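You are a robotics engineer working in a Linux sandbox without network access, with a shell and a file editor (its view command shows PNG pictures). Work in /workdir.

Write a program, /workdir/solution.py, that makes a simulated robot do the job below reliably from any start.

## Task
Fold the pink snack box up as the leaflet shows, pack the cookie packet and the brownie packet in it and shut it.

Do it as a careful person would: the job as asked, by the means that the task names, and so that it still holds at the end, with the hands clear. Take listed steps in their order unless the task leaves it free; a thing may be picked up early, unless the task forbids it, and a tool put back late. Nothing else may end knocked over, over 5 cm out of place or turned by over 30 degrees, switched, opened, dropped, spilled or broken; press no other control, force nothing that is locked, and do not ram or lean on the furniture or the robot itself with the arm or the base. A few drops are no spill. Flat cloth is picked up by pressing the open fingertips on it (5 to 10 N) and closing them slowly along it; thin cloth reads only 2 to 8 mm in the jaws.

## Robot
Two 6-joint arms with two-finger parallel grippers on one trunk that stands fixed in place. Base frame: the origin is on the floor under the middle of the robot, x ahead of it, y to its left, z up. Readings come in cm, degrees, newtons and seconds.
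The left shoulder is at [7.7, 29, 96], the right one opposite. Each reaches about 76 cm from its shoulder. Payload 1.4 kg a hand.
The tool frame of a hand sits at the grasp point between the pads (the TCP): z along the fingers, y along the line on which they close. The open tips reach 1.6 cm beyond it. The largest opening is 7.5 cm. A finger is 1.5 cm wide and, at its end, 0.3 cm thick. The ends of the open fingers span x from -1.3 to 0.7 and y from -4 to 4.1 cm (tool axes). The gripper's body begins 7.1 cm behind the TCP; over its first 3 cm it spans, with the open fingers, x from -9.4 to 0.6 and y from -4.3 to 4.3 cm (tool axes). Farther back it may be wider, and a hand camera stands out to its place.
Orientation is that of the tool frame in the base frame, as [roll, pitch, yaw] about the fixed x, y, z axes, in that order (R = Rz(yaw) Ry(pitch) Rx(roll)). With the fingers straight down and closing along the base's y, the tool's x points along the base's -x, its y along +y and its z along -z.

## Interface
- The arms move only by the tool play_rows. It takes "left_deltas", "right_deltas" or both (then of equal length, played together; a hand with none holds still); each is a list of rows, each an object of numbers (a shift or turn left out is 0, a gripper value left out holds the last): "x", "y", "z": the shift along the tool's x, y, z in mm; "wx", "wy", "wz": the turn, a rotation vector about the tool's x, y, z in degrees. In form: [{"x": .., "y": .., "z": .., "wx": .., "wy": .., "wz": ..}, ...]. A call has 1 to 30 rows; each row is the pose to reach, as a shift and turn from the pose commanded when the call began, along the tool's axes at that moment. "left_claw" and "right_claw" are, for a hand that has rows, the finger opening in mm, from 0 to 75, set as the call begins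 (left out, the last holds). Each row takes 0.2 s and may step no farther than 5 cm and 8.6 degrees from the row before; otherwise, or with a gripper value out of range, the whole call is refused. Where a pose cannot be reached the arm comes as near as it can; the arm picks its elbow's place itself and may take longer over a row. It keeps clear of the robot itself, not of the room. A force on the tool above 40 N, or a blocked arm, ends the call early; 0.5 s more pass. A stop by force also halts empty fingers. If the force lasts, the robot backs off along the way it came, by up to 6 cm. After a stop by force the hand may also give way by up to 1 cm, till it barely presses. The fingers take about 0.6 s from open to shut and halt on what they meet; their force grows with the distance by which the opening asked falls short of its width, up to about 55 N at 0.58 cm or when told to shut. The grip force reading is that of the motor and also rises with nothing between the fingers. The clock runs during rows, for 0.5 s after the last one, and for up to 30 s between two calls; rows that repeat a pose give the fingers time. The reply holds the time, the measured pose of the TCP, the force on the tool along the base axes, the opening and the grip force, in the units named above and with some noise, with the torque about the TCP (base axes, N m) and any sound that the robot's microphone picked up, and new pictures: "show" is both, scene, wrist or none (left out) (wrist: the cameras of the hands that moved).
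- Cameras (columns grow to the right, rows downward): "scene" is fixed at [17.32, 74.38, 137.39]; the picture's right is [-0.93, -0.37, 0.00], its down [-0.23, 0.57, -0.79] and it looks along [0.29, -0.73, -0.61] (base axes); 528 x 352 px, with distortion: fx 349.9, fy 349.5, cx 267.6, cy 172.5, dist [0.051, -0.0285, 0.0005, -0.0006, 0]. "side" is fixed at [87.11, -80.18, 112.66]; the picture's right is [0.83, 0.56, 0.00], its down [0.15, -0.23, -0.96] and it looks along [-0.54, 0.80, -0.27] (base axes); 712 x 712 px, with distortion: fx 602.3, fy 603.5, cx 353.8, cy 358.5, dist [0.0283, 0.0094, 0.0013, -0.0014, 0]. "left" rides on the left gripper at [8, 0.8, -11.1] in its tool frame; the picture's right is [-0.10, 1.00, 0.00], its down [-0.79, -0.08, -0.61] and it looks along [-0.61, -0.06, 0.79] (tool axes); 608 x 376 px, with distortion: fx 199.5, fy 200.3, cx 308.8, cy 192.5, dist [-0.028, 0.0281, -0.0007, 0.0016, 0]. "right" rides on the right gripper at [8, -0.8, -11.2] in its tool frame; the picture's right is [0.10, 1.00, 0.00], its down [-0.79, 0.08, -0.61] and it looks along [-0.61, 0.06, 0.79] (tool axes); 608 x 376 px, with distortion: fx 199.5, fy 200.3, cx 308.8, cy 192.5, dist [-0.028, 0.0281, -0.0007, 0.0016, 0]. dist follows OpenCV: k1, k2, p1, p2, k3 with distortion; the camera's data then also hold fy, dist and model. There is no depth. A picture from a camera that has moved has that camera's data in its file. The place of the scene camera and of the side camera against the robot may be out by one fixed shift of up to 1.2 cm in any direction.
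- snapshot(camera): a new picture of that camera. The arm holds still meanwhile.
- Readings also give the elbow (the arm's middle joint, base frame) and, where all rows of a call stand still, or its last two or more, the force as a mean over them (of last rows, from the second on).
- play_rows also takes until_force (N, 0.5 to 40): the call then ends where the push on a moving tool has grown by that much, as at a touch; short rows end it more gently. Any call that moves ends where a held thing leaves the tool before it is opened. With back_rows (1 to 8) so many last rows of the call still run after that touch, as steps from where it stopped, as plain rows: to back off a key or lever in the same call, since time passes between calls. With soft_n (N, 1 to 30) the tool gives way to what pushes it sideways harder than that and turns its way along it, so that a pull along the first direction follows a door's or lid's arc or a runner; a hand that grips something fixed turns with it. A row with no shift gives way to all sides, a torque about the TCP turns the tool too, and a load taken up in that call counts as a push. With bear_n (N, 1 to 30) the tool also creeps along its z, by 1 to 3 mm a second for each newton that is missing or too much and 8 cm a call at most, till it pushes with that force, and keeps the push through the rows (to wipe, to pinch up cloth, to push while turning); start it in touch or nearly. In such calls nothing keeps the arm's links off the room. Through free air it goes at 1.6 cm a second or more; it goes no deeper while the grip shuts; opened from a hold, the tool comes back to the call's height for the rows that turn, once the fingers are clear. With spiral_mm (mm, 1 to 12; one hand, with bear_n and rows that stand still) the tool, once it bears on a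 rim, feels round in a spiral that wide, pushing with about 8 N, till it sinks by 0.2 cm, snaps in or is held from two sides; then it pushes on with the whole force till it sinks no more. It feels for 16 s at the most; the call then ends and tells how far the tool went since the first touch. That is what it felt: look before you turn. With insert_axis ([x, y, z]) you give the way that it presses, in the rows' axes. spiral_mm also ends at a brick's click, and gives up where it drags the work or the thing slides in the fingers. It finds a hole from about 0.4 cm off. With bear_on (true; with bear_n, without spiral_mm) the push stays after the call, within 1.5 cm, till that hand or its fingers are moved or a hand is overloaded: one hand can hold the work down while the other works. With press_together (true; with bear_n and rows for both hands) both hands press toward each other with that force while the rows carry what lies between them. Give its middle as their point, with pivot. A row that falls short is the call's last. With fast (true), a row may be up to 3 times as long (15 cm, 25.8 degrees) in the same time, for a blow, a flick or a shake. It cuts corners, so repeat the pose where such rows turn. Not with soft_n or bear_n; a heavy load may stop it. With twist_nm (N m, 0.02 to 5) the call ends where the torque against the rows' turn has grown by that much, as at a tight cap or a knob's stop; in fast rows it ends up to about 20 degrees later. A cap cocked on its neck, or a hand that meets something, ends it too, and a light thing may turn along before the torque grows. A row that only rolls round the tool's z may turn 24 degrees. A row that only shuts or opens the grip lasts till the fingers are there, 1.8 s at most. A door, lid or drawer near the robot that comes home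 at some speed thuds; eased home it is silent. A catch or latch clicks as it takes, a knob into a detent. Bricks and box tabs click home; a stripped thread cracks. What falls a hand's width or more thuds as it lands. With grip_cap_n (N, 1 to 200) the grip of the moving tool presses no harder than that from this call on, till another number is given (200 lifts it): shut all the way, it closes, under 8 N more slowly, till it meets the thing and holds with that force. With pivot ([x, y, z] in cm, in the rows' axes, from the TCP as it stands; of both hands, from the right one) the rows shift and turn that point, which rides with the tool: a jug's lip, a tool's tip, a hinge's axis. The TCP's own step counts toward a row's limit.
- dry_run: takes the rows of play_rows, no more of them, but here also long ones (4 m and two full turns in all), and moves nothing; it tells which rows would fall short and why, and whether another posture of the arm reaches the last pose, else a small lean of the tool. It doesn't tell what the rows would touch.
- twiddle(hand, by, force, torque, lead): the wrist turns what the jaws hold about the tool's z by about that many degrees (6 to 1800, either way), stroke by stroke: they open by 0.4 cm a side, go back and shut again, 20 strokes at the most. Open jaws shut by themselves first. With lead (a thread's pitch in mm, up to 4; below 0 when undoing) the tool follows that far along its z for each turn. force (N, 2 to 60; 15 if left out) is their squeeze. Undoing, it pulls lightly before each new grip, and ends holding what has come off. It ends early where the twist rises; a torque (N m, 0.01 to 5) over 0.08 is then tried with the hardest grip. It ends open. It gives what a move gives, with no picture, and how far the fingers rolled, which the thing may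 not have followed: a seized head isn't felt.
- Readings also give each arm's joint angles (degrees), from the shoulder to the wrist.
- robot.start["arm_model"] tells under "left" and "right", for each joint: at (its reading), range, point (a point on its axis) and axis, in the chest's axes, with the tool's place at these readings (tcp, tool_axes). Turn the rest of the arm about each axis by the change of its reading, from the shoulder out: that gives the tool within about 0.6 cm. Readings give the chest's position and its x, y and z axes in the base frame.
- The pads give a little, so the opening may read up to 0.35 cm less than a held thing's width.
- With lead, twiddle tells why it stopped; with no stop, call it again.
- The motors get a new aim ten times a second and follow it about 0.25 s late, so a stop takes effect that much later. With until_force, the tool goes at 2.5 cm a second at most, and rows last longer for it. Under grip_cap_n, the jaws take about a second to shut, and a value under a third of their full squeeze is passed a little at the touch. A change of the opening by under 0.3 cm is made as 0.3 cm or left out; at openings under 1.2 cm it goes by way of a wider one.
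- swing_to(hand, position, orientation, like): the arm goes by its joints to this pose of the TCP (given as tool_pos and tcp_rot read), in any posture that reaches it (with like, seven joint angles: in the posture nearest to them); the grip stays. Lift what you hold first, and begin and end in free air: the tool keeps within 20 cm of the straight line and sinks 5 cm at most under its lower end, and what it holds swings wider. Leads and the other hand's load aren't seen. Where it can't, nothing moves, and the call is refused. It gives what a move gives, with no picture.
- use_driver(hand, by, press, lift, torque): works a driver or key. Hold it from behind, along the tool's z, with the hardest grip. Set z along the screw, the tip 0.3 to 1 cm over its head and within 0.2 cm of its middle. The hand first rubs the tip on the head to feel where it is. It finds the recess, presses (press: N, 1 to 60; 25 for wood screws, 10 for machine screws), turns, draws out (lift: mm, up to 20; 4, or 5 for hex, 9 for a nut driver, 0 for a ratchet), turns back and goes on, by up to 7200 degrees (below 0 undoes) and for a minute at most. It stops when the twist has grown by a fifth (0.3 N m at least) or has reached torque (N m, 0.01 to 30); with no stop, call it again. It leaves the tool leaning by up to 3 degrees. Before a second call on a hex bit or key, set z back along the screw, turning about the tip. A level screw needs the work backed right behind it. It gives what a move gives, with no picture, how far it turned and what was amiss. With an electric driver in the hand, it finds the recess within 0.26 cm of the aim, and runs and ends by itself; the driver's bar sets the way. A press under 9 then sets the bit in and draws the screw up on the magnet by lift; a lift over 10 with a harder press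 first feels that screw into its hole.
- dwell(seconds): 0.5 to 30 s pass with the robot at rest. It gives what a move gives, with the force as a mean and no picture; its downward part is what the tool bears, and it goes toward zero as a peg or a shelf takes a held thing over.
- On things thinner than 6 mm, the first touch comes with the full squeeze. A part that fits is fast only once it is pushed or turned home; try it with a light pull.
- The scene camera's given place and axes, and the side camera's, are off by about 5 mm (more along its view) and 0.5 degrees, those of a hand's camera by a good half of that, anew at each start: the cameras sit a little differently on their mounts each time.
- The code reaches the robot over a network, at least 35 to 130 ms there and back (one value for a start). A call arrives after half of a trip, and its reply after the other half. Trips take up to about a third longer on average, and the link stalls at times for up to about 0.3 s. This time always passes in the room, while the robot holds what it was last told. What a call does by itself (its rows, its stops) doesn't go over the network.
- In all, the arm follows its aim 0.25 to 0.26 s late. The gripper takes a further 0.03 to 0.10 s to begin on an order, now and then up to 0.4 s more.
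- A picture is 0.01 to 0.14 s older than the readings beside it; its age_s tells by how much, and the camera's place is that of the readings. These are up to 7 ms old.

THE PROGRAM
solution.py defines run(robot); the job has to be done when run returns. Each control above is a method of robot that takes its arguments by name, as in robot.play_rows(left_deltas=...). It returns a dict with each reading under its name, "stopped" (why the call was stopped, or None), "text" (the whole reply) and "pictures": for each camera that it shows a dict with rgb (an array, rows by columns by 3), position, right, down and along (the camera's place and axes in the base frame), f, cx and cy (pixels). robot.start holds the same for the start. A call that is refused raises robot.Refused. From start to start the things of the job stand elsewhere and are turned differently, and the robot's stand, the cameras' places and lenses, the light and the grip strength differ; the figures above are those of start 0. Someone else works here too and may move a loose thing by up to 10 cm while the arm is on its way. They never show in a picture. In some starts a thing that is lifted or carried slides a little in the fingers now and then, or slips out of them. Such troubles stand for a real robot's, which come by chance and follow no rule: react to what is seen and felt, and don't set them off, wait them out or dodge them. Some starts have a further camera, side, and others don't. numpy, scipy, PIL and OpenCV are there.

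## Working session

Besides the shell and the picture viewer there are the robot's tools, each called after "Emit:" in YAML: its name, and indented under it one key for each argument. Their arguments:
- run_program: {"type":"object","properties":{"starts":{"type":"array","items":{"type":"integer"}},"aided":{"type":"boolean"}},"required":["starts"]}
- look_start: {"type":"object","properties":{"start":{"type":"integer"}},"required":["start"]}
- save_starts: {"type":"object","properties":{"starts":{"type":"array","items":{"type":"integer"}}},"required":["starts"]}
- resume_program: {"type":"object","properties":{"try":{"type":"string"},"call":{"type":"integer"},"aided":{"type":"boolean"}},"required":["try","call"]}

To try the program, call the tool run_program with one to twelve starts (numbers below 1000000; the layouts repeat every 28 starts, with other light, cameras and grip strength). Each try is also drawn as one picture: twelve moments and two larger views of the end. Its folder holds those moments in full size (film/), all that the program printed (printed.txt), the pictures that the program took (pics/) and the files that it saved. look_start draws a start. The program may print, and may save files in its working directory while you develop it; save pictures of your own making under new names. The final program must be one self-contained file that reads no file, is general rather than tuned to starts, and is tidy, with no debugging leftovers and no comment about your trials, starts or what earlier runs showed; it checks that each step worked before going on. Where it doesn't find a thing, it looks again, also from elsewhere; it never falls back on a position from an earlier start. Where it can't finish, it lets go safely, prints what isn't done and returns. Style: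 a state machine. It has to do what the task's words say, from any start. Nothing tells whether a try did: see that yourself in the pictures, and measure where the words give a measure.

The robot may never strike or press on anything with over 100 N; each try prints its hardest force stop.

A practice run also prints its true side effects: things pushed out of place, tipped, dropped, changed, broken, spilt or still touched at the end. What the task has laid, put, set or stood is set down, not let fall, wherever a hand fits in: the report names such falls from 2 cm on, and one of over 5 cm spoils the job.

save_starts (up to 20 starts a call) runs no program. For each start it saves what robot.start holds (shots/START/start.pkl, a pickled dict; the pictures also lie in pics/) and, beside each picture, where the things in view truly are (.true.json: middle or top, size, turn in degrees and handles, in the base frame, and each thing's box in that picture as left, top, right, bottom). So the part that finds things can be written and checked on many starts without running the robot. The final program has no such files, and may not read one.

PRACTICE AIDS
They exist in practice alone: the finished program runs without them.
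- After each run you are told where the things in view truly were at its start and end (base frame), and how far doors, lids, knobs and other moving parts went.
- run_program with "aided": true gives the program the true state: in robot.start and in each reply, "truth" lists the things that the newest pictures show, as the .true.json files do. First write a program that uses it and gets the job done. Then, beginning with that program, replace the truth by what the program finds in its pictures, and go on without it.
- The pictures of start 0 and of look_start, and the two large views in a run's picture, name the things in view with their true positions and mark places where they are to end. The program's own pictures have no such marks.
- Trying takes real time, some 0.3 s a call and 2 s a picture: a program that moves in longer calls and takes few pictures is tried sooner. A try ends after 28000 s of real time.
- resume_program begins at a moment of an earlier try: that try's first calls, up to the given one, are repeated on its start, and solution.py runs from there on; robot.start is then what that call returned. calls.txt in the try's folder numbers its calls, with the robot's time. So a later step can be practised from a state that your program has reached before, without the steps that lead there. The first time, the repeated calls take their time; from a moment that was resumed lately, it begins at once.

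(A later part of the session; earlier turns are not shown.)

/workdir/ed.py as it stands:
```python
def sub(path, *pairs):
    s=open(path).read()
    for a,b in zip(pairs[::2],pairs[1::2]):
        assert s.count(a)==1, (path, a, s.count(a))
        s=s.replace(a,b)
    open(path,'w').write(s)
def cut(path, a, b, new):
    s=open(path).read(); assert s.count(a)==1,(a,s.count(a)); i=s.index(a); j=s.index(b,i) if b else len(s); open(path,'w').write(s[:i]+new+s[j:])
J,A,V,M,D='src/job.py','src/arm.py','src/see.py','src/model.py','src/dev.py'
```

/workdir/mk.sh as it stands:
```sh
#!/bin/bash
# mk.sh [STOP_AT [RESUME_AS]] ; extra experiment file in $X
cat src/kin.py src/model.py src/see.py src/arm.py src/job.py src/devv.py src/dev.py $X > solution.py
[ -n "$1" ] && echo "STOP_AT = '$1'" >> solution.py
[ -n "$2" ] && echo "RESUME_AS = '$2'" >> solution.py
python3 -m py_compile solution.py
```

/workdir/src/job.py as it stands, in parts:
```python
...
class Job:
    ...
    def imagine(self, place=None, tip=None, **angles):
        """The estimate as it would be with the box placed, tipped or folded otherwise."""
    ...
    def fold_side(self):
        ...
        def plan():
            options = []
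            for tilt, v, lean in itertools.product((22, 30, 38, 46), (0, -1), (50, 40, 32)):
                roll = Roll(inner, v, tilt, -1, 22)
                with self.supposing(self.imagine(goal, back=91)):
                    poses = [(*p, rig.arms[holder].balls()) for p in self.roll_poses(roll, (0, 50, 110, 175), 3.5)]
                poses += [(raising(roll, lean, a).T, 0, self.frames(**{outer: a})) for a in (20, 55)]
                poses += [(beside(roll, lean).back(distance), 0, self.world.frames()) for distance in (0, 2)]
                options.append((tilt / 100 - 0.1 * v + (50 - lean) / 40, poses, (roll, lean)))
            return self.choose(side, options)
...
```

```bash
cd /workdir; cut -c1-150 runs/041_start130/out.txt
```

```text
resume /workdir/runs/040_start130/ck_348_tuck_in.key 0.05
lead [-0.41  0.   -0.91] [ 0.91  0.   -0.41] 0.5
350 look  r 0.73 n96 d -0.0,1.5,1.4  
353 lead 43 54 +0.0 r 0.2,-4.7,14.7 F -0,1,-1 w 3.39 F=90 B=91 lid=41 tuck=58 tR=86 wR=99 efL=90 ebL=90 oL=90 tL=84 iL=95 wL=103 co=40.4,8.5,77.3,91 b
354 lead 44 85 +0.0 r 0.2,-4.9,12.4 F 0,2,-2 w 3.39 B=90 lid=49 tuck=77
355 lead 45 104 +0.0 r 0.2,-4.1,11.9 F -0,5,-3 w 3.43 B=89 lid=50 tuck=97
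356 lead 56 115 +0.5 r 0.2,-4.4,9.8 F -0,5,-3 w 3.43 B=88 lid=60 tuck=112
357 lead 59 116 +0.8 r 0.2,-4.4,9.3 F -0,5,-3 w 3.43 lid=63 tuck=117 co=40.4,8.5,77.3,92
358 lead 68 116 +0.7 r 0.2,-4.7,7.5 F 1,4,-2 w 3.43 lid=69 tuck=116 efR=90
359 lead 74 112 +0.0 r 0.1,-4.8,7.4 F -0,4,-4 w 3.43 lid=70 tuck=115
360 lead 82 100 +0.0 r 0.0,-5.6,6.5 F 0,2,-4 w 3.47 lid=81 tuck=104 co=40.5,8.5,77.3,92
361 STOP stopped in row 7 (right hand): the held thing left the tool; the commanded pose is now the measured one
362 lead 90 90 +0.0 r 0.2,-5.8,6.5 F 0,-0,-5 w 3.39 lid=92 tuck=88
364 off r 0.2,-6.2,10.8 F 0,-0,-0 w 3.39 
== 364 t918 c4 -> press_lid F=90 lid=92 tuck=88 efR=90 tR=86 wR=99 efL=90 ebL=90 oL=90 tL=84 iL=95 wL=103 co=40.5,8.5,77.3,92 br=40.3,15.2,77.3,95 box
367 press r 1.0,-3.8,5.4 F -0,0,-7 w 0.0 
368 felt True r 1.0,-3.8,5.4 F -0,0,-7 w 0.0 
== 369 t928 c4 -> check_lid F=90 lid=92 tuck=88 efR=90 tR=86 wR=99 efL=90 ebL=90 oL=90 tL=84 iL=95 wL=103 co=40.5,8.5,77.3,92 br=40.3,15.2,77.3,95 box
375 look  l+r 0.96 n227 d 0.1,1.1,1.7 tuck=81/88 
lid seen 94 81
== 376 t968 c35 -> finish F=90 lid=92 tuck=88 efR=90 tR=86 wR=99 efL=90 ebL=90 oL=90 tL=84 iL=95 wL=103 co=40.5,8.5,77.3,92 br=40.3,15.2,77.3,95 box=3
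== 379 t985 c35 -> None F=90 lid=92 tuck=88 efR=90 tR=86 efL=90 ebL=90 oL=90 tL=84 iL=95 wL=103 co=40.5,8.5,77.3,92 br=40.3,15.2,77.3,95 box=39.7,11.9
```

```bash
cd /workdir; for r in 039_start100 039_start111 040_start113 040_start130 040_start117 040_start133 041_start130; do echo $r $(ls -l --time-style=+%H:%M -tr runs/$r | sed -n '2p;$p' | awk '{print $6,$7}'); done; ls -ld --time-style=+%H:%M src_c16a src_c15
```

```text
039_start100 00:00 film.png 05:28 film
039_start111 00:00 film.png 05:31 film
040_start113 00:00 film.png 07:18 film
040_start130 00:00 film.png 07:51 film
040_start117 00:00 film.png 07:51 film
040_start133 00:00 film.png 07:40 film
041_start130 00:00 film.png 08:30 film
drwxr-xr-x 2 agent agent 4096 04:43 src_c15
drwxr-xr-x 2 agent agent 4096 06:41 src_c16a
```

```bash
cd /workdir; (python3 fake.py 9 > fk9.txt 2>&1 & python3 fake.py 3 > fk3.txt 2>&1; wait); grep -hE "side Roll|^lead|Setback|Traceback|Error|Not done|plan (fold_side|tuck_in|press_lid|square)|-> (None|finish)" fk9.txt fk3.txt | cut -c1-150
```

```text
 plan fold_side r cost 24.6 worst 7/8 23.9 strain 0.0 ball 71 gap -3.0 shelf [ 35  10 154 -21  90  60]
side Roll(flap='innerR', place=0, tilt=30, camera=-1, lean=22) 50
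side Roll(flap='innerL', place=0, tilt=30, camera=-1, lean=22) 50
lead [-0.21  0.   -0.98] [ 0.98  0.   -0.21] 0.5
== 357 t660 c112 -> finish 
== 360 t677 c112 -> None 
 plan fold_side r cost 8.7 worst 7/8 8.1 strain 0.0 ball 71 gap -1.0 shelf [ 21   6 158 -21  99  48]
side Roll(flap='innerR', place=-1, tilt=22, camera=-1, lean=22) 40
side Roll(flap='innerL', place=0, tilt=30, camera=-1, lean=22) 50
lead [-0.21  0.   -0.98] [ 0.98  0.   -0.21] 0.5
== 342 t625 c99 -> finish 
== 345 t642 c99 -> None 
```

```bash
cd /workdir; for f in $(grep -l "side Roll.*tilt=30" runs/03[5-9]_*/out.txt runs/040_*/out.txt); do echo $f; awk '/side Roll.*tilt=30/{on=1; print} on&&/ outer | roll 100| shut | lock (6|10|4|8|14) /{print substr($0,1,110)} on&&/^==.*(place_box|give_up|fold_side)/{on=0}' $f; done | head -50
```

```text
runs/035_start30/out.txt
side Roll(flap='innerR', place=-1, tilt=30, camera=-1, lean=22) 50
219 outer r 10.1,-0.2,10.1 F -2,-0,-1 w 0.0 F=89 B=78 efR=88 ebR=-26 oR=73 tR=9 iR=8 wR=54 box=47.8,10.6,-100
228 roll 100 r 4.6,-1.4,5.0 F 0,1,-3 w 5.59 B=76 oR=83 tR=92 iR=16 box=43.2,7.8,-94,t1,z76.2
231 shut r 7.8,-1.1,2.8 F 1,0,-0 w 2.0 F=91 B=72 ebR=-33 oR=89 tR=91 iR=71 box=43.2,7.7,-95,t2,z76.3
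233 lock 6 r 8.4,-1.6,1.0 F 1,-1,-7 w 0.95 B=72 ebR=-31 tR=84 iR=96 box=43.3,7.8,-94,t1,z76.3
runs/035_start36/out.txt
side Roll(flap='innerL', place=0, tilt=30, camera=-1, lean=22) 50
234 outer l -9.3,0.3,10.0 F 0,-1,0 w 0.0 iR=98 oL=80 tL=6 iL=5 box=43.8,6.9,-97,t1,z76.3
238 roll 100 l -4.1,-0.2,5.4 F -1,1,-5 w 5.61 efL=100 oL=85 tL=92 iL=14
241 shut l -7.1,-0.1,2.7 F -2,0,-0 w 2.05 tL=95 iL=66 box=43.9,7.1,-97,t1,z76.2
243 lock 6 l -7.1,-0.4,2.2 F -2,2,-13 w 1.46 oL=89 box=43.9,7.0,-97
247 lock 10 l -7.6,-0.5,1.7 F -1,0,-16 w 0.93 tL=81 iL=100 box=43.9,7.3,-97
runs/035_start53/out.txt
side Roll(flap='innerR', place=0, tilt=30, camera=-1, lean=22) 50
175 outer r 9.4,0.4,10.1 F -1,-0,-0 w 0.0 F=88 lid=0 ebR=88 oR=82 tR=6 iR=5 box=42.0,8.8,-96,t3,z76.6
179 roll 100 r 4.2,0.2,5.4 F 1,-0,-3 w 5.59 B=83 ebR=89 oR=85 tR=82 iR=26 box=42.0,8.8,-96,t3,z76.5
182 shut r 7.2,0.3,3.1 F 1,0,-1 w 1.87 B=85 efR=90 oR=90 tR=85 iR=78 box=41.9,8.5,-96,t2,z76.5
184 lock 6 r 7.5,0.0,1.7 F 2,-1,-9 w 0.96 F=88 B=88 tR=82 iR=98
runs/038_start73/out.txt
side Roll(flap='innerR', place=-1, tilt=30, camera=-1, lean=22) 40
168 outer r 9.6,-0.6,9.8 F -1,-0,0 w 0.0 lid=1 oR=83 tR=7 iR=6 box=38.3,15.0,-90
177 roll 100 r 4.6,-1.1,4.9 F 1,0,-2 w 5.59 oR=86 tR=94 iR=14
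180 shut r 7.8,-0.9,2.8 F 0,-0,-0 w 1.92 efR=90 ebR=90 tR=90 iR=72
182 lock 6 r 8.3,-1.8,0.5 F 2,-2,-5 w 0.94 F=88 tR=86 iR=95
runs/039_start92/out.txt
side Roll(flap='innerR', place=-1, tilt=30, camera=-1, lean=22) 50
173 outer r 9.7,-0.8,10.1 F -2,-0,-1 w 0.0 oR=82 tR=7
182 roll 100 r 4.3,-1.0,5.3 F 1,0,-3 w 5.59 ebR=92 oR=86 tR=89 iR=14
185 shut r 7.7,-0.8,3.0 F 0,0,-1 w 1.9 efR=90 oR=89 tR=94 iR=67
187 lock 6 r 7.9,-1.1,2.7 F -0,2,-14 w 1.56 oR=89 tR=80 iR=87
191 lock 10 r 8.1,-1.2,2.6 F -1,2,-20 w 0.86 
195 lock 4 r 8.1,-0.9,1.6 F 1,-1,-7 w 0.99 tR=82 iR=98
runs/040_start124/out.txt
side Roll(flap='innerL', place=0, tilt=30, camera=-1, lean=22) 50
211 outer l -9.6,0.4,9.8 F 1,-1,1 w 0.0 oL=79 tL=7 iL=6 box=38.9,10.9,-98,t1,z76.2
217 roll 100 l -4.6,-0.4,4.8 F -1,-0,-2 w 5.58 ebL=93 oL=88 tL=98 iL=12
220 shut l -7.8,-0.3,2.7 F -1,2,-2 w 1.99 efL=90 ebL=90 tL=92 iL=69
222 lock 6 l -7.7,-0.4,2.0 F -1,2,-14 w 1.65 oL=89 tL=78 iL=91
226 lock 10 l -8.0,-0.5,1.7 F -0,1,-17 w 0.93 tL=81 iL=100
runs/040_start138/out.txt
side Roll(flap='innerR', place=-1, tilt=30, camera=-1, lean=22) 50
210 outer r 10.0,-0.6,9.6 F -2,-0,0 w 0.0 F=87 ebR=88 oR=78 tR=7 iR=6
223 roll 100 r 4.7,-1.3,4.7 F 1,0,-2 w 5.6 oR=89 tR=94 iR=15
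226 shut r 7.8,-1.2,2.5 F 1,-0,1 w 2.09 efR=90 ebR=89 tR=94 iR=66 efL=91 box=40.4,13.2,-95
228 lock 6 r 8.5,-1.6,0.5 F 2,-2,-6 w 0.94 F=88 B=88 tR=87 iR=94 box=40.5,13.2,-95
```

```bash
cd /workdir; python3 - <<'E'
from ed import *
sub(J, "self.imagine(goal, back=91)", "self.imagine(goal, back=90.5)")
E
./mk.sh
```

```text
(no output)
```

Emit:
run_program:
  starts: [140,141,142,143,144,147,149,151,154,157,159,163]
  aided: true

```text
start 140: the program ran to its end; ended at 1084 s after 384 calls; force stops 0; side effects: none; picture: runs/042_start140/film.png
truly, at the start (base frame, cm): pink snack box middle [38.4, 19.1, 76.1], turned -75.0 degrees; cookie packet middle [48.1, -19.8, 77.6], turned 12.0 degrees; pink snack box inside top [38.8, 19.2, 76.3], turned -75.0 degrees; brownie packet middle [56.7, -17.9, 77.6], turned 12.0 degrees; pink snack box front wall middle [30.0, 16.8, 76.1], turned to 0.0 degrees (shut 90.0, open 0.0); pink snack box right front ear middle [33.0, 6.0, 76.1], turned to -0.0 degrees (shut 90.0, open 0.0); pink snack box right outer wall middle [41.5, 8.0, 76.1], turned to 0.0 degrees (shut 90.0, open 0.0); pink snack box right wall top middle [42.3, 5.2, 76.1], turned to 0.0 degrees (shut 90.0, open 0.0); pink snack box left front ear middle [27.1, 27.6, 76.1], turned to -0.0 degrees (shut 90.0, open 0.0); pink snack box right inner wall middle [43.0, 2.3, 76.1], turned to 0.0 degrees (shut 90.0, open 0.0); pink snack box left outer wall middle [35.4, 30.2, 76.1], turned to 0.0 degrees (shut 90.0, open 0.0); pink snack box back wall middle [46.9, 21.5, 76.1], turned to -0.0 degrees (shut 90.0, open 0.0); pink snack box right back ear middle [49.8, 10.6, 76.1], turned to 0.0 degrees (shut 90.0, open 0.0); pink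 snack box left wall top middle [34.6, 33.1, 76.1], turned to 0.0 degrees (shut 90.0, open 0.0); pink snack box left inner wall middle [33.8, 35.9, 76.1], turned to 0.0 degrees (shut 90.0, open 0.0); pink snack box left back ear middle [43.8, 32.2, 76.1], turned to 0.0 degrees (shut 90.0, open 0.0)
truly, at the end (base frame, cm): pink snack box middle [40.0, 5.8, 76.1], turned -86.0 degrees; cookie packet middle [40.5, 2.4, 77.3], turned -83.0 degrees; pink snack box inside top [40.4, 5.8, 76.3], turned -86.0 degrees; brownie packet middle [40.6, 9.0, 77.3], turned -83.0 degrees; pink snack box right wall top middle [40.5, -2.7, 81.5], turned to 83.9 degrees (shut 90.0, open 0.0); pink snack box right front ear middle [37.1, -2.9, 78.7], turned to 89.5 degrees (shut 90.0, open 0.0); pink snack box right outer wall middle [40.5, -3.1, 78.8], turned to 89.5 degrees (shut 90.0, open 0.0); pink snack box right inner wall middle [40.5, -2.4, 78.9], turned to 95.3 degrees (shut 90.0, open 0.0); snack board middle [52.5, -18.8, 76.3], turned 12.0 degrees; pink snack box right lid wing middle [40.4, -1.7, 79.3], turned to 98.0 degrees (shut 90.0, open 0.0); pink snack box left wall top middle [39.5, 14.3, 81.5], turned to 85.4 degrees (shut 90.0, open 0.0); pink snack box right back ear middle [43.9, -2.5, 78.6], turned to 89.5 degrees (shut 90.0, open 0.0); pink snack box left front ear middle [36.0, 14.0, 78.7], turned to 89.6 degrees (shut 90.0, open 0.0); pink snack box left outer wall middle [39.5, 14.6, 78.8], turned to 89.5 degrees (shut 90.0, open 0.0); pink snack box left inner wall middle [39.5, 13.9, 78.9], turned to 93.8 degrees (shut 90.0, open 0.0); pink snack box left lid wing middle [39.5, 13.0, 79.3], turned to 103.2 degrees (shut 90.0, open 0.0)
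truly, parts that move: pink snack box front wall turns from 90 (shut) to 0 (open) degrees: 0 at the start, -3.7 to 89.9 on the way, 89.8 at the end; pink snack box right front ear turns from 90 (shut) to 0 (open) degrees: -0 at the start, -0 to 168.6 on the way, 89.5 at the end; pink snack box right outer wall turns from 90 (shut) to 0 (open) degrees: 0 at the start, 0 to 90.6 on the way, 89.5 at the end; pink snack box right wall top turns from 90 (shut) to 0 (open) degrees: 0 at the start, 0 to 98.5 on the way, 83.9 at the end; pink snack box left front ear turns from 90 (shut) to 0 (open) degrees: -0 at the start, -0 to 162.7 on the way, 89.6 at the end; pink snack box right inner wall turns from 90 (shut) to 0 (open) degrees: 0 at the start, 0 to 110.7 on the way, 95.3 at the end; pink snack box left outer wall turns from 90 (shut) to 0 (open) degrees: 0 at the start, -0.1 to 90.5 on the way, 89.5 at the end; pink snack box back wall turns from 90 (shut) to 0 (open) degrees: -0 at the start, -0.4 to 157.4 on the way, 90.7 at the end

start 141: the program ran to its end; ended at 1073 s after 396 calls; force stops 0; side effects: none; picture: runs/042_start141/film.png
truly, at the start (base frame, cm): pink snack box middle [52.3, 18.4, 76.1], turned 7.0 degrees; cookie packet middle [49.4, -10.4, 77.6], turned 112.0 degrees; pink snack box inside top [52.2, 18.8, 76.3], turned 7.0 degrees; brownie packet middle [46.2, -2.2, 77.6], turned 112.0 degrees; pink snack box left inner wall middle [35.0, 16.3, 76.1], turned to 0.0 degrees (shut 90.0, open 0.0); pink snack box left wall top middle [37.9, 16.7, 76.1], turned to 0.0 degrees (shut 90.0, open 0.0); pink snack box left back ear middle [40.1, 25.7, 76.1], turned to 0.0 degrees (shut 90.0, open 0.0); pink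 snack box left outer wall middle [40.9, 17.0, 76.1], turned to 0.0 degrees (shut 90.0, open 0.0); pink snack box left lid wing middle [40.6, 34.7, 76.1], turned to 0.0 degrees (shut 90.0, open 0.0); pink snack box left front ear middle [42.2, 8.4, 76.1], turned to -0.0 degrees (shut 90.0, open 0.0); pink snack box back wall middle [51.2, 27.2, 76.1], turned to -0.0 degrees (shut 90.0, open 0.0); pink snack box lid middle [50.2, 35.7, 76.1], turned to 0.0 degrees (shut 90.0, open 0.0); pink snack box front wall middle [53.4, 9.7, 76.1], turned to 0.0 degrees (shut 90.0, open 0.0); pink snack box tuck flap middle [49.2, 43.9, 76.1], turned to -0.0 degrees (shut 90.0, open 0.0); pink snack box right back ear middle [62.3, 28.4, 76.1], turned to 0.0 degrees (shut 90.0, open 0.0); pink snack box right outer wall middle [63.7, 19.8, 76.1], turned to 0.0 degrees (shut 90.0, open 0.0)
truly, at the end (base frame, cm): pink snack box middle [38.8, 16.7, 76.1], turned -80.0 degrees; cookie packet middle [38.7, 20.2, 77.3], turned 100.0 degrees; pink snack box inside top [39.2, 16.8, 76.3], turned -80.0 degrees; brownie packet middle [40.0, 13.8, 77.3], turned 99.0 degrees; pink snack box left wall top middle [37.3, 25.1, 81.5], turned to 83.2 degrees (shut 90.0, open 0.0); pink snack box left outer wall middle [37.2, 25.4, 78.8], turned to 89.5 degrees (shut 90.0, open 0.0); pink snack box left front ear middle [33.9, 24.4, 78.7], turned to 89.6 degrees (shut 90.0, open 0.0); pink snack box left inner wall middle [37.3, 24.7, 78.9], turned to 96.0 degrees (shut 90.0, open 0.0); pink snack box left lid wing middle [37.5, 23.8, 79.3], turned to 103.3 degrees (shut 90.0, open 0.0); pink snack box left back ear middle [40.6, 25.7, 78.6], turned to 89.5 degrees (shut 90.0, open 0.0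); pink snack box lid middle [38.9, 16.7, 81.2], turned to 91.5 degrees (shut 90.0, open 0.0); pink snack box front wall middle [32.7, 15.6, 78.8], turned to 89.8 degrees (shut 90.0, open 0.0); snack board middle [47.8, -6.3, 76.3], turned 112.0 degrees; pink snack box tuck flap middle [33.0, 15.6, 78.7], turned to 88.0 degrees (shut 90.0, open 0.0); pink snack box back wall middle [44.8, 17.8, 78.8], turned to 90.7 degrees (shut 90.0, open 0.0); pink snack box right wall top middle [40.3, 8.3, 81.5], turned to 85.2 degrees (shut 90.0, open 0.0)
truly, parts that move: pink snack box left inner wall turns from 90 (shut) to 0 (open) degrees: 0 at the start, 0 to 110.6 on the way, 96 at the end; pink snack box left wall top turns from 90 (shut) to 0 (open) degrees: 0 at the start, -0.6 to 98.7 on the way, 83.2 at the end; pink snack box left back ear turns from 90 (shut) to 0 (open) degrees: 0 at the start, -59.2 to 159.7 on the way, 89.5 at the end; pink snack box left outer wall turns from 90 (shut) to 0 (open) degrees: 0 at the start, -0.1 to 90.6 on the way, 89.5 at the end; pink snack box left lid wing turns from 90 (shut) to 0 (open) degrees: 0 at the start, 0 to 172 on the way, 103.3 at the end; pink snack box left front ear turns from 90 (shut) to 0 (open) degrees: -0 at the start, -0 to 161.3 on the way, 89.6 at the end; pink snack box back wall turns from 90 (shut) to 0 (open) degrees: -0 at the start, -0.7 to 156.3 on the way, 90.7 at the end; pink snack box lid turns from 90 (shut) to 0 (open) degrees: 0 at the start, -4 to 91.5 on the way, 91.5 at the end

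start 142: the program ran to its end; ended at 959 s after 372 calls; force stops 0; side effects: none; picture: runs/042_start142/film.png
truly, at the start (base frame, cm): pink snack box middle [44.7, 10.7, 76.1], turned -98.0 degrees; cookie packet middle [51.8, -16.6, 77.6], turned -33.0 degrees; pink snack box inside top [45.1, 10.7, 76.3], turned -98.0 degrees; brownie packet middle [59.1, -21.4, 77.6], turned -33.0 degrees; pink snack box front wall middle [36.0, 12.0, 76.1], turned to 0.0 degrees (shut 90.0, open 0.0); pink snack box right front ear middle [34.6, 0.9, 76.1], turned to -0.0 degrees (shut 90.0, open 0.0); pink snack box left front ear middle [37.7, 23.0, 76.1], turned to -0.0 degrees (shut 90.0, open 0.0); pink snack box right outer wall middle [43.1, -0.7, 76.1], turned to 0.0 degrees (shut 90.0, open 0.0); pink snack box right wall top middle [42.7, -3.6, 76.1], turned to 0.0 degrees (shut 90.0, open 0.0); pink snack box left outer wall middle [46.3, 22.1, 76.1], turned to 0.0 degrees (shut 90.0, open 0.0); pink snack box right inner wall middle [42.3, -6.5, 76.1], turned to 0.0 degrees (shut 90.0, open 0.0); pink snack box left wall top middle [46.8, 25.1, 76.1], turned to 0.0 degrees (shut 90.0, open 0.0); pink snack box back wall middle [53.5, 9.5, 76.1], turned to -0.0 degrees (shut 90.0, open 0.0); pink snack box left inner wall middle [47.2, 28.0, 76.1], turned to 0.0 degrees (shut 90.0, open 0.0); pink snack box right back ear middle [51.7, -1.6, 76.1], turned to 0.0 degrees (shut 90.0, open 0.0); pink snack box left back ear middle [54.9, 20.6, 76.1], turned to 0.0 degrees (shut 90.0, open 0.0)
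truly, at the end (base frame, cm): pink snack box middle [43.0, 6.9, 76.1], turned -85.0 degrees; cookie packet middle [43.8, 3.6, 77.3], turned -82.0 degrees; pink snack box inside top [43.4, 6.9, 76.3], turned -85.0 degrees; brownie packet middle [43.4, 10.0, 77.3], turned -87.0 degrees; pink snack box right wall top middle [43.8, -1.6, 81.5], turned to 84.4 degrees (shut 90.0, open 0.0); pink snack box right front ear middle [40.3, -1.9, 78.7], turned to 89.5 degrees (shut 90.0, open 0.0); snack board middle [55.5, -19.0, 76.3], turned -33.0 degrees; pink snack box right outer wall middle [43.8, -1.9, 78.8], turned to 89.5 degrees (shut 90.0, open 0.0); pink snack box right inner wall middle [43.7, -1.2, 78.9], turned to 94.7 degrees (shut 90.0, open 0.0); pink snack box right lid wing middle [43.6, -0.5, 79.3], turned to 98.6 degrees (shut 90.0, open 0.0); pink snack box right back ear middle [47.2, -1.2, 78.6], turned to 89.5 degrees (shut 90.0, open 0.0); pink snack box left wall top middle [42.2, 15.4, 81.4], turned to 92.2 degrees (shut 90.0, open 0.0); pink snack box left front ear middle [38.7, 15.0, 78.7], turned to 89.7 degrees (shut 90.0, open 0.0); pink snack box left outer wall middle [42.1, 15.7, 78.8], turned to 89.5 degrees (shut 90.0, open 0.0); pink snack box left inner wall middle [42.2, 15.0, 78.8], turned to 87.0 degrees (shut 90.0, open 0.0); pink snack box left lid wing middle [42.3, 14.1, 79.3], turned to 103.3 degrees (shut 90.0, open 0.0)
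truly, parts that move: pink snack box front wall turns from 90 (shut) to 0 (open) degrees: 0 at the start, -3.3 to 89.8 on the way, 89.7 at the end; pink snack box right front ear turns from 90 (shut) to 0 (open) degrees: -0 at the start, -0 to 163.1 on the way, 89.5 at the end; pink snack box left front ear turns from 90 (shut) to 0 (open) degrees: -0 at the start, -0 to 164.9 on the way, 89.7 at the end; pink snack box right outer wall turns from 90 (shut) to 0 (open) degrees: 0 at the start, -0.3 to 90.6 on the way, 89.5 at the end; pink snack box right wall top turns from 90 (shut) to 0 (open) degrees: 0 at the start, 0 to 98.4 on the way, 84.4 at the end; pink snack box left outer wall turns from 90 (shut) to 0 (open) degrees: 0 at the start, -0.1 to 90.5 on the way, 89.5 at the end; pink snack box right inner wall turns from 90 (shut) to 0 (open) degrees: 0 at the start, 0 to 108.2 on the way, 94.7 at the end; pink snack box left wall top turns from 90 (shut) to 0 (open) degrees: 0 at the start, -0.6 to 98.4 on the way, 92.2 at the end

start 143: the program ran to its end; ended at 1045 s after 379 calls; force stops 0; side effects: none; picture: runs/042_start143/film.png
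truly, at the start (base frame, cm): pink snack box middle [39.9, 12.2, 76.1], turned -77.0 degrees; cookie packet middle [43.6, -22.0, 77.6], turned 174.0 degrees; pink snack box inside top [40.3, 12.3, 76.3], turned -77.0 degrees; brownie packet middle [34.8, -21.1, 77.6], turned 174.0 degrees; pink snack box front wall middle [31.3, 10.2, 76.1], turned to 0.0 degrees (shut 90.0, open 0.0); pink snack box left front ear middle [28.9, 21.2, 76.1], turned to -0.0 degrees (shut 90.0, open 0.0); pink snack box left outer wall middle [37.3, 23.4, 76.1], turned to 0.0 degrees (shut 90.0, open 0.0); pink snack box left wall top middle [36.6, 26.3, 76.1], turned to 0.0 degrees (shut 90.0, open 0.0); pink snack box right front ear middle [33.9, -0.7, 76.1], turned to -0.0 degrees (shut 90.0, open 0.0); pink snack box left inner wall middle [36.0, 29.1, 76.1], turned to 0.0 degrees (shut 90.0, open 0.0); pink snack box right outer wall middle [42.4, 1.0, 76.1], turned to 0.0 degrees (shut 90.0, open 0.0); pink snack box back wall middle [48.5, 14.1, 76.1], turned to -0.0 degrees (shut 90.0, open 0.0); pink snack box left back ear middle [45.8, 25.0, 76.1], turned to 0.0 degrees (shut 90.0, open 0.0); pink snack box right wall top middle [43.1, -2.0, 76.1], turned to 0.0 degrees (shut 90.0, open 0.0); pink snack box right inner wall middle [43.7, -4.8, 76.1], turned to 0.0 degrees (shut 90.0, open 0.0); pink snack box right back ear middle [50.8, 3.2, 76.1], turned to 0.0 degrees (shut 90.0, open 0.0)
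truly, at the end (base frame, cm): pink snack box middle [43.1, 4.6, 76.1], turned -87.0 degrees; cookie packet middle [43.7, 0.9, 77.3], turned 88.0 degrees; pink snack box inside top [43.5, 4.6, 76.3], turned -87.0 degrees; brownie packet middle [43.5, 7.7, 77.3], turned 98.0 degrees; snack board middle [39.2, -21.5, 76.3], turned 174.0 degrees; pink snack box right wall top middle [43.5, -4.0, 81.5], turned to 83.6 degrees (shut 90.0, open 0.0); pink snack box right front ear middle [40.1, -4.1, 78.7], turned to 89.5 degrees (shut 90.0, open 0.0); pink snack box right outer wall middle [43.5, -4.3, 78.8], turned to 89.5 degrees (shut 90.0, open 0.0); pink snack box right inner wall middle [43.5, -3.6, 78.9], turned to 95.6 degrees (shut 90.0, open 0.0); pink snack box right lid wing middle [43.4, -2.8, 79.3], turned to 98.8 degrees (shut 90.0, open 0.0); pink snack box right back ear middle [46.9, -3.8, 78.6], turned to 89.5 degrees (shut 90.0, open 0.0); pink snack box left wall top middle [42.8, 13.1, 81.5], turned to 85.6 degrees (shut 90.0, open 0.0); pink snack box left front ear middle [39.3, 12.9, 78.7], turned to 89.5 degrees (shut 90.0, open 0.0); pink snack box left outer wall middle [42.7, 13.4, 78.8], turned to 89.5 degrees (shut 90.0, open 0.0); pink snack box left inner wall middle [42.8, 12.7, 78.9], turned to 93.6 degrees (shut 90.0, open 0.0); pink snack box left lid wing middle [42.8, 11.8, 79.3], turned to 103.3 degrees (shut 90.0, open 0.0)
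truly, parts that move: pink snack box front wall turns from 90 (shut) to 0 (open) degrees: 0 at the start, -3.3 to 89.7 on the way, 89.7 at the end; pink snack box left front ear turns from 90 (shut) to 0 (open) degrees: -0 at the start, -0 to 160.8 on the way, 89.5 at the end; pink snack box left outer wall turns from 90 (shut) to 0 (open) degrees: 0 at the start, 0 to 90.5 on the way, 89.5 at the end; pink snack box left wall top turns from 90 (shut) to 0 (open) degrees: 0 at the start, -0.5 to 98.7 on the way, 85.6 at the end; pink snack box right front ear turns from 90 (shut) to 0 (open) degrees: -0 at the start, -0 to 164.3 on the way, 89.5 at the end; pink snack box left inner wall turns from 90 (shut) to 0 (open) degrees: 0 at the start, 0 to 110.6 on the way, 93.6 at the end; pink snack box right outer wall turns from 90 (shut) to 0 (open) degrees: 0 at the start, 0 to 90.5 on the way, 89.5 at the end; pink snack box back wall turns from 90 (shut) to 0 (open) degrees: -0 at the start, -0.2 to 153.4 on the way, 90.7 at the end

start 144: the program ran to its end; ended at 1107 s after 294 calls; force stops 0; side effects: none; picture: runs/042_start144/film.png
truly, at the start (base frame, cm): pink snack box middle [45.9, 23.7, 76.1], turned -92.0 degrees; cookie packet middle [59.7, -16.3, 77.6], turned 149.0 degrees; pink snack box inside top [46.3, 23.6, 76.3], turned -92.0 degrees; brownie packet middle [52.1, -11.8, 77.6], turned 149.0 degrees; pink snack box front wall middle [37.2, 23.9, 76.1], turned to 0.0 degrees (shut 90.0, open 0.0); pink snack box right front ear middle [37.0, 12.7, 76.1], turned to -0.0 degrees (shut 90.0, open 0.0); pink snack box left front ear middle [37.6, 35.1, 76.1], turned to -0.0 degrees (shut 90.0, open 0.0); pink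 snack box right outer wall middle [45.6, 12.2, 76.1], turned to 0.0 degrees (shut 90.0, open 0.0); pink snack box left outer wall middle [46.2, 35.1, 76.1], turned to 0.0 degrees (shut 90.0, open 0.0); pink snack box right wall top middle [45.5, 9.2, 76.1], turned to 0.0 degrees (shut 90.0, open 0.0); pink snack box left wall top middle [46.3, 38.1, 76.1], turned to 0.0 degrees (shut 90.0, open 0.0); pink snack box right inner wall middle [45.5, 6.2, 76.1], turned to 0.0 degrees (shut 90.0, open 0.0); pink snack box left inner wall middle [46.4, 41.1, 76.1], turned to 0.0 degrees (shut 90.0, open 0.0); pink snack box back wall middle [54.7, 23.4, 76.1], turned to -0.0 degrees (shut 90.0, open 0.0); pink snack box right back ear middle [54.3, 12.2, 76.1], turned to 0.0 degrees (shut 90.0, open 0.0); pink snack box left back ear middle [54.9, 34.6, 76.1], turned to 0.0 degrees (shut 90.0, open 0.0)
truly, at the end (base frame, cm): pink snack box middle [39.8, 8.6, 76.1], turned -71.0 degrees; cookie packet middle [59.7, -16.3, 77.6], turned 149.0 degrees; pink snack box inside top [40.2, 8.7, 76.3], turned -71.0 degrees; brownie packet middle [52.1, -11.8, 77.6], turned 149.0 degrees; pink snack box left inner wall middle [35.4, 21.3, 83.3], turned to 1.3 degrees (shut 90.0, open 0.0); pink snack box left wall top middle [35.8, 20.3, 80.5], turned to 16.6 degrees (shut 90.0, open 0.0); pink snack box left lid wing middle [41.1, 17.3, 87.6], turned to 86.8 degrees (shut 90.0, open 0.0); pink snack box left outer wall middle [36.3, 18.5, 78.2], turned to 50.1 degrees (shut 90.0, open 0.0); pink snack box left back ear middle [40.3, 17.6, 78.7], turned to 91.7 degrees (shut 90.0, open 0.0); pink snack box right front ear middle [39.2, -0.6, 78.8], turned to 89.5 degrees (shut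 90.0, open 0.0); pink snack box left front ear middle [33.7, 15.2, 78.8], turned to 94.9 degrees (shut 90.0, open 0.0); pink snack box right wall top middle [42.6, 0.5, 81.5], turned to 84.8 degrees (shut 90.0, open 0.0); pink snack box right outer wall middle [42.7, 0.2, 78.8], turned to 89.5 degrees (shut 90.0, open 0.0); pink snack box right lid wing middle [48.7, 1.4, 87.6], turned to -0.8 degrees (shut 90.0, open 0.0); pink snack box right inner wall middle [42.4, 0.9, 78.9], turned to 94.4 degrees (shut 90.0, open 0.0); pink snack box tuck flap middle [45.4, 10.5, 95.7], turned to -0.1 degrees (shut 90.0, open 0.0)
truly, parts that move: pink snack box front wall turns from 90 (shut) to 0 (open) degrees: 0 at the start, -3.5 to 90.8 on the way, 87.9 at the end; pink snack box right front ear turns from 90 (shut) to 0 (open) degrees: -0 at the start, -0 to 160.3 on the way, 89.5 at the end; pink snack box left front ear turns from 90 (shut) to 0 (open) degrees: -0 at the start, -0 to 164.3 on the way, 94.9 at the end; pink snack box right outer wall turns from 90 (shut) to 0 (open) degrees: 0 at the start, 0 to 90.6 on the way, 89.5 at the end; pink snack box left outer wall turns from 90 (shut) to 0 (open) degrees: 0 at the start, -1.2 to 90.7 on the way, 50.1 at the end; pink snack box right wall top turns from 90 (shut) to 0 (open) degrees: 0 at the start, 0 to 96.8 on the way, 84.8 at the end; pink snack box left wall top turns from 90 (shut) to 0 (open) degrees: 0 at the start, -0.7 to 37.4 on the way, 16.6 at the end; pink snack box right inner wall turns from 90 (shut) to 0 (open) degrees: 0 at the start, 0 to 108.9 on the way, 94.4 at the end

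start 147: the program ran to its end; ended at 992 s after 366 calls; force stops 0; side effects: none; picture: runs/042_start147/film.png
truly, at the start (base frame, cm): pink snack box middle [40.5, 17.9, 76.1], turned -77.0 degrees; cookie packet middle [48.5, -18.0, 77.6], turned 72.0 degrees; pink snack box inside top [40.9, 17.9, 76.3], turned -77.0 degrees; brownie packet middle [51.2, -9.6, 77.6], turned 72.0 degrees; pink snack box left inner wall middle [36.5, 34.8, 76.1], turned to 0.0 degrees (shut 90.0, open 0.0); pink snack box left wall top middle [37.2, 32.0, 76.1], turned to 0.0 degrees (shut 90.0, open 0.0); pink snack box left front ear middle [29.5, 26.8, 76.1], turned to -0.0 degrees (shut 90.0, open 0.0); pink snack box left outer wall middle [37.9, 29.1, 76.1], turned to 0.0 degrees (shut 90.0, open 0.0); pink snack box left back ear middle [46.4, 30.7, 76.1], turned to 0.0 degrees (shut 90.0, open 0.0); pink snack box front wall middle [32.0, 15.9, 76.1], turned to 0.0 degrees (shut 90.0, open 0.0); snack board middle [49.9, -13.8, 76.3], turned 72.0 degrees; pink snack box left lid wing middle [55.5, 31.2, 76.1], turned to 0.0 degrees (shut 90.0, open 0.0); pink snack box back wall middle [49.1, 19.9, 76.1], turned to -0.0 degrees (shut 90.0, open 0.0)
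truly, at the end (base frame, cm): pink snack box middle [39.4, 10.9, 76.1], turned -79.0 degrees; cookie packet middle [40.7, 7.4, 77.3], turned 104.0 degrees; pink snack box inside top [39.8, 11.0, 76.3], turned -79.0 degrees; brownie packet middle [39.4, 13.9, 77.3], turned 106.0 degrees; pink snack box left wall top middle [37.8, 19.3, 81.5], turned to 84.5 degrees (shut 90.0, open 0.0); pink snack box left outer wall middle [37.7, 19.6, 78.8], turned to 89.5 degrees (shut 90.0, open 0.0); pink snack box left front ear middle [34.4, 18.6, 78.7], turned to 89.5 degrees (shut 90.0, open 0.0); pink snack box left inner wall middle [37.9, 18.9, 78.9], turned to 94.7 degrees (shut 90.0, open 0.0); pink snack box left back ear middle [41.1, 19.9, 78.6], turned to 89.5 degrees (shut 90.0, open 0.0); snack board middle [49.9, -13.8, 76.3], turned 72.0 degrees; pink snack box left lid wing middle [38.0, 18.0, 79.3], turned to 103.3 degrees (shut 90.0, open 0.0); pink snack box right wall top middle [41.0, 2.5, 81.5], turned to 84.6 degrees (shut 90.0, open 0.0); pink snack box right front ear middle [37.6, 1.9, 78.7], turned to 89.5 degrees (shut 90.0, open 0.0); pink snack box right outer wall middle [41.0, 2.2, 78.8], turned to 89.5 degrees (shut 90.0, open 0.0); pink snack box right inner wall middle [40.9, 2.9, 78.9], turned to 94.6 degrees (shut 90.0, open 0.0); pink snack box lid middle [39.5, 10.9, 81.2], turned to 91.5 degrees (shut 90.0, open 0.0)
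truly, parts that move: pink snack box left inner wall turns from 90 (shut) to 0 (open) degrees: 0 at the start, 0 to 108.6 on the way, 94.7 at the end; pink snack box left wall top turns from 90 (shut) to 0 (open) degrees: 0 at the start, -0.6 to 98.4 on the way, 84.5 at the end; pink snack box left front ear turns from 90 (shut) to 0 (open) degrees: -0 at the start, -0 to 161.6 on the way, 89.5 at the end; pink snack box left outer wall turns from 90 (shut) to 0 (open) degrees: 0 at the start, -0.1 to 90.5 on the way, 89.5 at the end; pink snack box left back ear turns from 90 (shut) to 0 (open) degrees: 0 at the start, -50.7 to 155.6 on the way, 89.5 at the end; pink snack box front wall turns from 90 (shut) to 0 (open) degrees: 0 at the start, -3.2 to 89.9 on the way, 89.8 at the end; pink snack box left lid wing turns from 90 (shut) to 0 (open) degrees: 0 at the start, -0.6 to 172 on the way, 103.3 at the end; pink snack box back wall turns from 90 (shut) to 0 (open) degrees: -0 at the start, -0.2 to 153.8 on the way, 90.7 at the end

start 149: the program ran to its end; ended at 1089 s after 405 calls; force stops 0; side effects: none; picture: runs/042_start149/film.png
truly, at the start (base frame, cm): pink snack box middle [46.0, 13.7, 76.1], turned 51.0 degrees; cookie packet middle [55.0, -12.1, 77.6], turned 179.0 degrees; pink snack box inside top [45.7, 14.0, 76.3], turned 51.0 degrees; brownie packet middle [46.2, -11.9, 77.6], turned 179.0 degrees; pink snack box left lid wing middle [26.2, 17.2, 76.1], turned to 0.0 degrees (shut 90.0, open 0.0); pink snack box left back ear middle [32.2, 10.4, 76.1], turned to 0.0 degrees (shut 90.0, open 0.0); pink snack box lid middle [32.3, 24.6, 76.1], turned to 0.0 degrees (shut 90.0, open 0.0); pink snack box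 back wall middle [39.1, 19.2, 76.1], turned to -0.0 degrees (shut 90.0, open 0.0); pink snack box left outer wall middle [38.8, 4.7, 76.1], turned to 0.0 degrees (shut 90.0, open 0.0); pink snack box left wall top middle [36.9, 2.4, 76.1], turned to 0.0 degrees (shut 90.0, open 0.0); pink snack box left inner wall middle [35.1, 0.1, 76.1], turned to 0.0 degrees (shut 90.0, open 0.0); pink snack box tuck flap middle [25.9, 29.8, 76.1], turned to 0.0 degrees (shut 90.0, open 0.0); pink snack box right lid wing middle [38.2, 32.3, 76.1], turned to 0.0 degrees (shut 90.0, open 0.0); pink snack box right back ear middle [46.2, 27.9, 76.1], turned to 0.0 degrees (shut 90.0, open 0.0); pink snack box left front ear middle [45.8, -0.4, 76.1], turned to -0.0 degrees (shut 90.0, open 0.0); pink snack box front wall middle [52.8, 8.3, 76.1], turned to 0.0 degrees (shut 90.0, open 0.0)
truly, at the end (base frame, cm): pink snack box middle [40.5, 7.0, 76.1], turned -80.0 degrees; cookie packet middle [41.4, 3.5, 77.3], turned 101.0 degrees; pink snack box inside top [40.9, 7.0, 76.3], turned -80.0 degrees; brownie packet middle [40.8, 10.0, 77.3], turned 101.0 degrees; pink snack box right front ear middle [38.7, -2.0, 78.7], turned to 89.5 degrees (shut 90.0, open 0.0); pink snack box right wall top middle [42.1, -1.4, 81.5], turned to 85.0 degrees (shut 90.0, open 0.0); pink snack box right outer wall middle [42.1, -1.8, 78.8], turned to 89.5 degrees (shut 90.0, open 0.0); snack board middle [50.6, -12.0, 76.3], turned 179.0 degrees; pink snack box right inner wall middle [42.0, -1.1, 78.9], turned to 94.2 degrees (shut 90.0, open 0.0); pink snack box left wall top middle [39.0, 15.3, 81.5], turned to 83.7 degrees (shut 90.0, open 0.0); pink snack box right lid wing middle [41.8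, -0.3, 79.3], turned to 98.5 degrees (shut 90.0, open 0.0); pink snack box left outer wall middle [38.9, 15.7, 78.8], turned to 89.5 degrees (shut 90.0, open 0.0); pink snack box left front ear middle [35.6, 14.7, 78.7], turned to 89.7 degrees (shut 90.0, open 0.0); pink snack box right back ear middle [45.4, -0.8, 78.6], turned to 89.5 degrees (shut 90.0, open 0.0); pink snack box left inner wall middle [39.0, 15.0, 78.9], turned to 95.5 degrees (shut 90.0, open 0.0); pink snack box left back ear middle [42.3, 15.9, 78.6], turned to 89.5 degrees (shut 90.0, open 0.0)
truly, parts that move: pink snack box left lid wing turns from 90 (shut) to 0 (open) degrees: 0 at the start, -2.4 to 172 on the way, 103.1 at the end; pink snack box left back ear turns from 90 (shut) to 0 (open) degrees: 0 at the start, -73 to 157.7 on the way, 89.5 at the end; pink snack box lid turns from 90 (shut) to 0 (open) degrees: 0 at the start, -3.9 to 91.5 on the way, 91.5 at the end; pink snack box back wall turns from 90 (shut) to 0 (open) degrees: -0 at the start, -1.3 to 160.9 on the way, 90.7 at the end; pink snack box left outer wall turns from 90 (shut) to 0 (open) degrees: 0 at the start, -0.1 to 90.6 on the way, 89.5 at the end; pink snack box left wall top turns from 90 (shut) to 0 (open) degrees: 0 at the start, -0.7 to 98.9 on the way, 83.7 at the end; pink snack box left inner wall turns from 90 (shut) to 0 (open) degrees: 0 at the start, 0 to 103.3 on the way, 95.5 at the end; pink snack box tuck flap turns from 90 (shut) to 0 (open) degrees: 0 at the start, -1.1 to 116.9 on the way, 88 at the end

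start 151: the program ran to its end; ended at 592 s after 228 calls; force stops 1, the hardest at 40 N; side effects: none; picture: runs/042_start151/film.png
truly, at the start (base frame, cm): pink snack box middle [35.8, 27.4, 76.1], turned -76.0 degrees; cookie packet middle [32.6, -7.6, 77.6], turned -19.0 degrees; pink snack box inside top [36.2, 27.5, 76.3], turned -76.0 degrees; brownie packet middle [40.9, -10.4, 77.6], turned -19.0 degrees; pink snack box left outer wall middle [33.0, 38.6, 76.1], turned to 0.0 degrees (shut 90.0, open 0.0); pink snack box front wall middle [27.3, 25.3, 76.1], turned to 0.0 degrees (shut 90.0, open 0.0); pink snack box back wall middle [44.4, 29.5, 76.1], turned to -0.0 degrees (shut 90.0, open 0.0); pink snack box left wall top middle [32.3, 41.4, 76.1], turned to 0.0 degrees (shut 90.0, open 0.0); pink snack box left front ear middle [24.7, 36.2, 76.1], turned to -0.0 degrees (shut 90.0, open 0.0); pink snack box left back ear middle [41.5, 40.4, 76.1], turned to 0.0 degrees (shut 90.0, open 0.0); pink snack box left inner wall middle [31.6, 44.3, 76.1], turned to 0.0 degrees (shut 90.0, open 0.0); pink snack box right outer wall middle [38.6, 16.2, 76.1], turned to 0.0 degrees (shut 90.0, open 0.0); pink snack box right front ear middle [30.1, 14.4, 76.1], turned to -0.0 degrees (shut 90.0, open 0.0); pink snack box right back ear middle [46.9, 18.6, 76.1], turned to 0.0 degrees (shut 90.0, open 0.0); pink snack box lid middle [52.7, 31.6, 76.1], turned to -0.0 degrees (shut 90.0, open 0.0); pink snack box right wall top middle [39.3, 13.3, 76.1], turned to 0.0 degrees (shut 90.0, open 0.0)
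truly, at the end (base frame, cm): pink snack box middle [40.9, 10.4, 76.1], turned -99.0 degrees; cookie packet middle [32.5, -8.0, 77.6], turned -18.0 degrees; pink snack box inside top [41.3, 10.4, 76.3], turned -99.0 degrees; brownie packet middle [40.9, -10.7, 77.6], turned -18.0 degrees; snack board middle [36.6, -9.6, 76.3], turned -17.0 degrees; pink snack box left inner wall middle [43.6, 27.6, 76.2], turned to 0.4 degrees (shut 90.0, open 0.0); pink snack box left front ear middle [37.0, 19.5, 79.7], turned to 93.4 degrees (shut 90.0, open 0.0); pink snack box left wall top middle [43.2, 24.7, 76.2], turned to -0.1 degrees (shut 90.0, open 0.0); pink snack box right wall top middle [39.0, -1.6, 80.6], turned to 46.2 degrees (shut 90.0, open 0.0); pink snack box left lid wing middle [49.5, 18.8, 87.6], turned to 0.0 degrees (shut 90.0, open 0.0); pink snack box left outer wall middle [42.7, 21.8, 76.2], turned to 0.6 degrees (shut 90.0, open 0.0); pink snack box right lid wing middle [46.4, -0.2, 87.6], turned to 1.4 degrees (shut 90.0, open 0.0); pink snack box right inner wall middle [39.3, 0.8, 82.1], turned to 57.7 degrees (shut 90.0, open 0.0); pink snack box left back ear middle [45.8, 18.1, 78.9], turned to 93.5 degrees (shut 90.0, open 0.0); pink snack box right outer wall middle [39.2, 0.0, 78.2], turned to 50.8 degrees (shut 90.0, open 0.0); pink snack box right front ear middle [34.3, 2.6, 79.7], turned to 85.1 degrees (shut 90.0, open 0.0)
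truly, parts that move: pink snack box left outer wall turns from 90 (shut) to 0 (open) degrees: 0 at the start, -0.1 to 9 on the way, 0.6 at the end; pink snack box front wall turns from 90 (shut) to 0 (open) degrees: 0 at the start, -3.2 to 91.7 on the way, 57.4 at the end; pink snack box back wall turns from 90 (shut) to 0 (open) degrees: -0 at the start, -0.2 to 148.9 on the way, 84.5 at the end; pink snack box left wall top turns from 90 (shut) to 0 (open) degrees: 0 at the start, -0.6 to 0 on the way, -0.1 at the end; pink snack box left front ear turns from 90 (shut) to 0 (open) degrees: -0 at the start, -0 to 161.5 on the way, 93.4 at the end; pink snack box left back ear turns from 90 (shut) to 0 (open) degrees: 0 at the start, -31 to 161.4 on the way, 93.5 at the end; pink snack box left inner wall turns from 90 (shut) to 0 (open) degrees: 0 at the start, 0 to 0.8 on the way, 0.4 at the end; pink snack box right outer wall turns from 90 (shut) to 0 (open) degrees: 0 at the start, -0.1 to 90.5 on the way, 50.8 at the end

start 154: the program ran to its end; ended at 1085 s after 404 calls; force stops 0; side effects: none; picture: runs/042_start154/film.png
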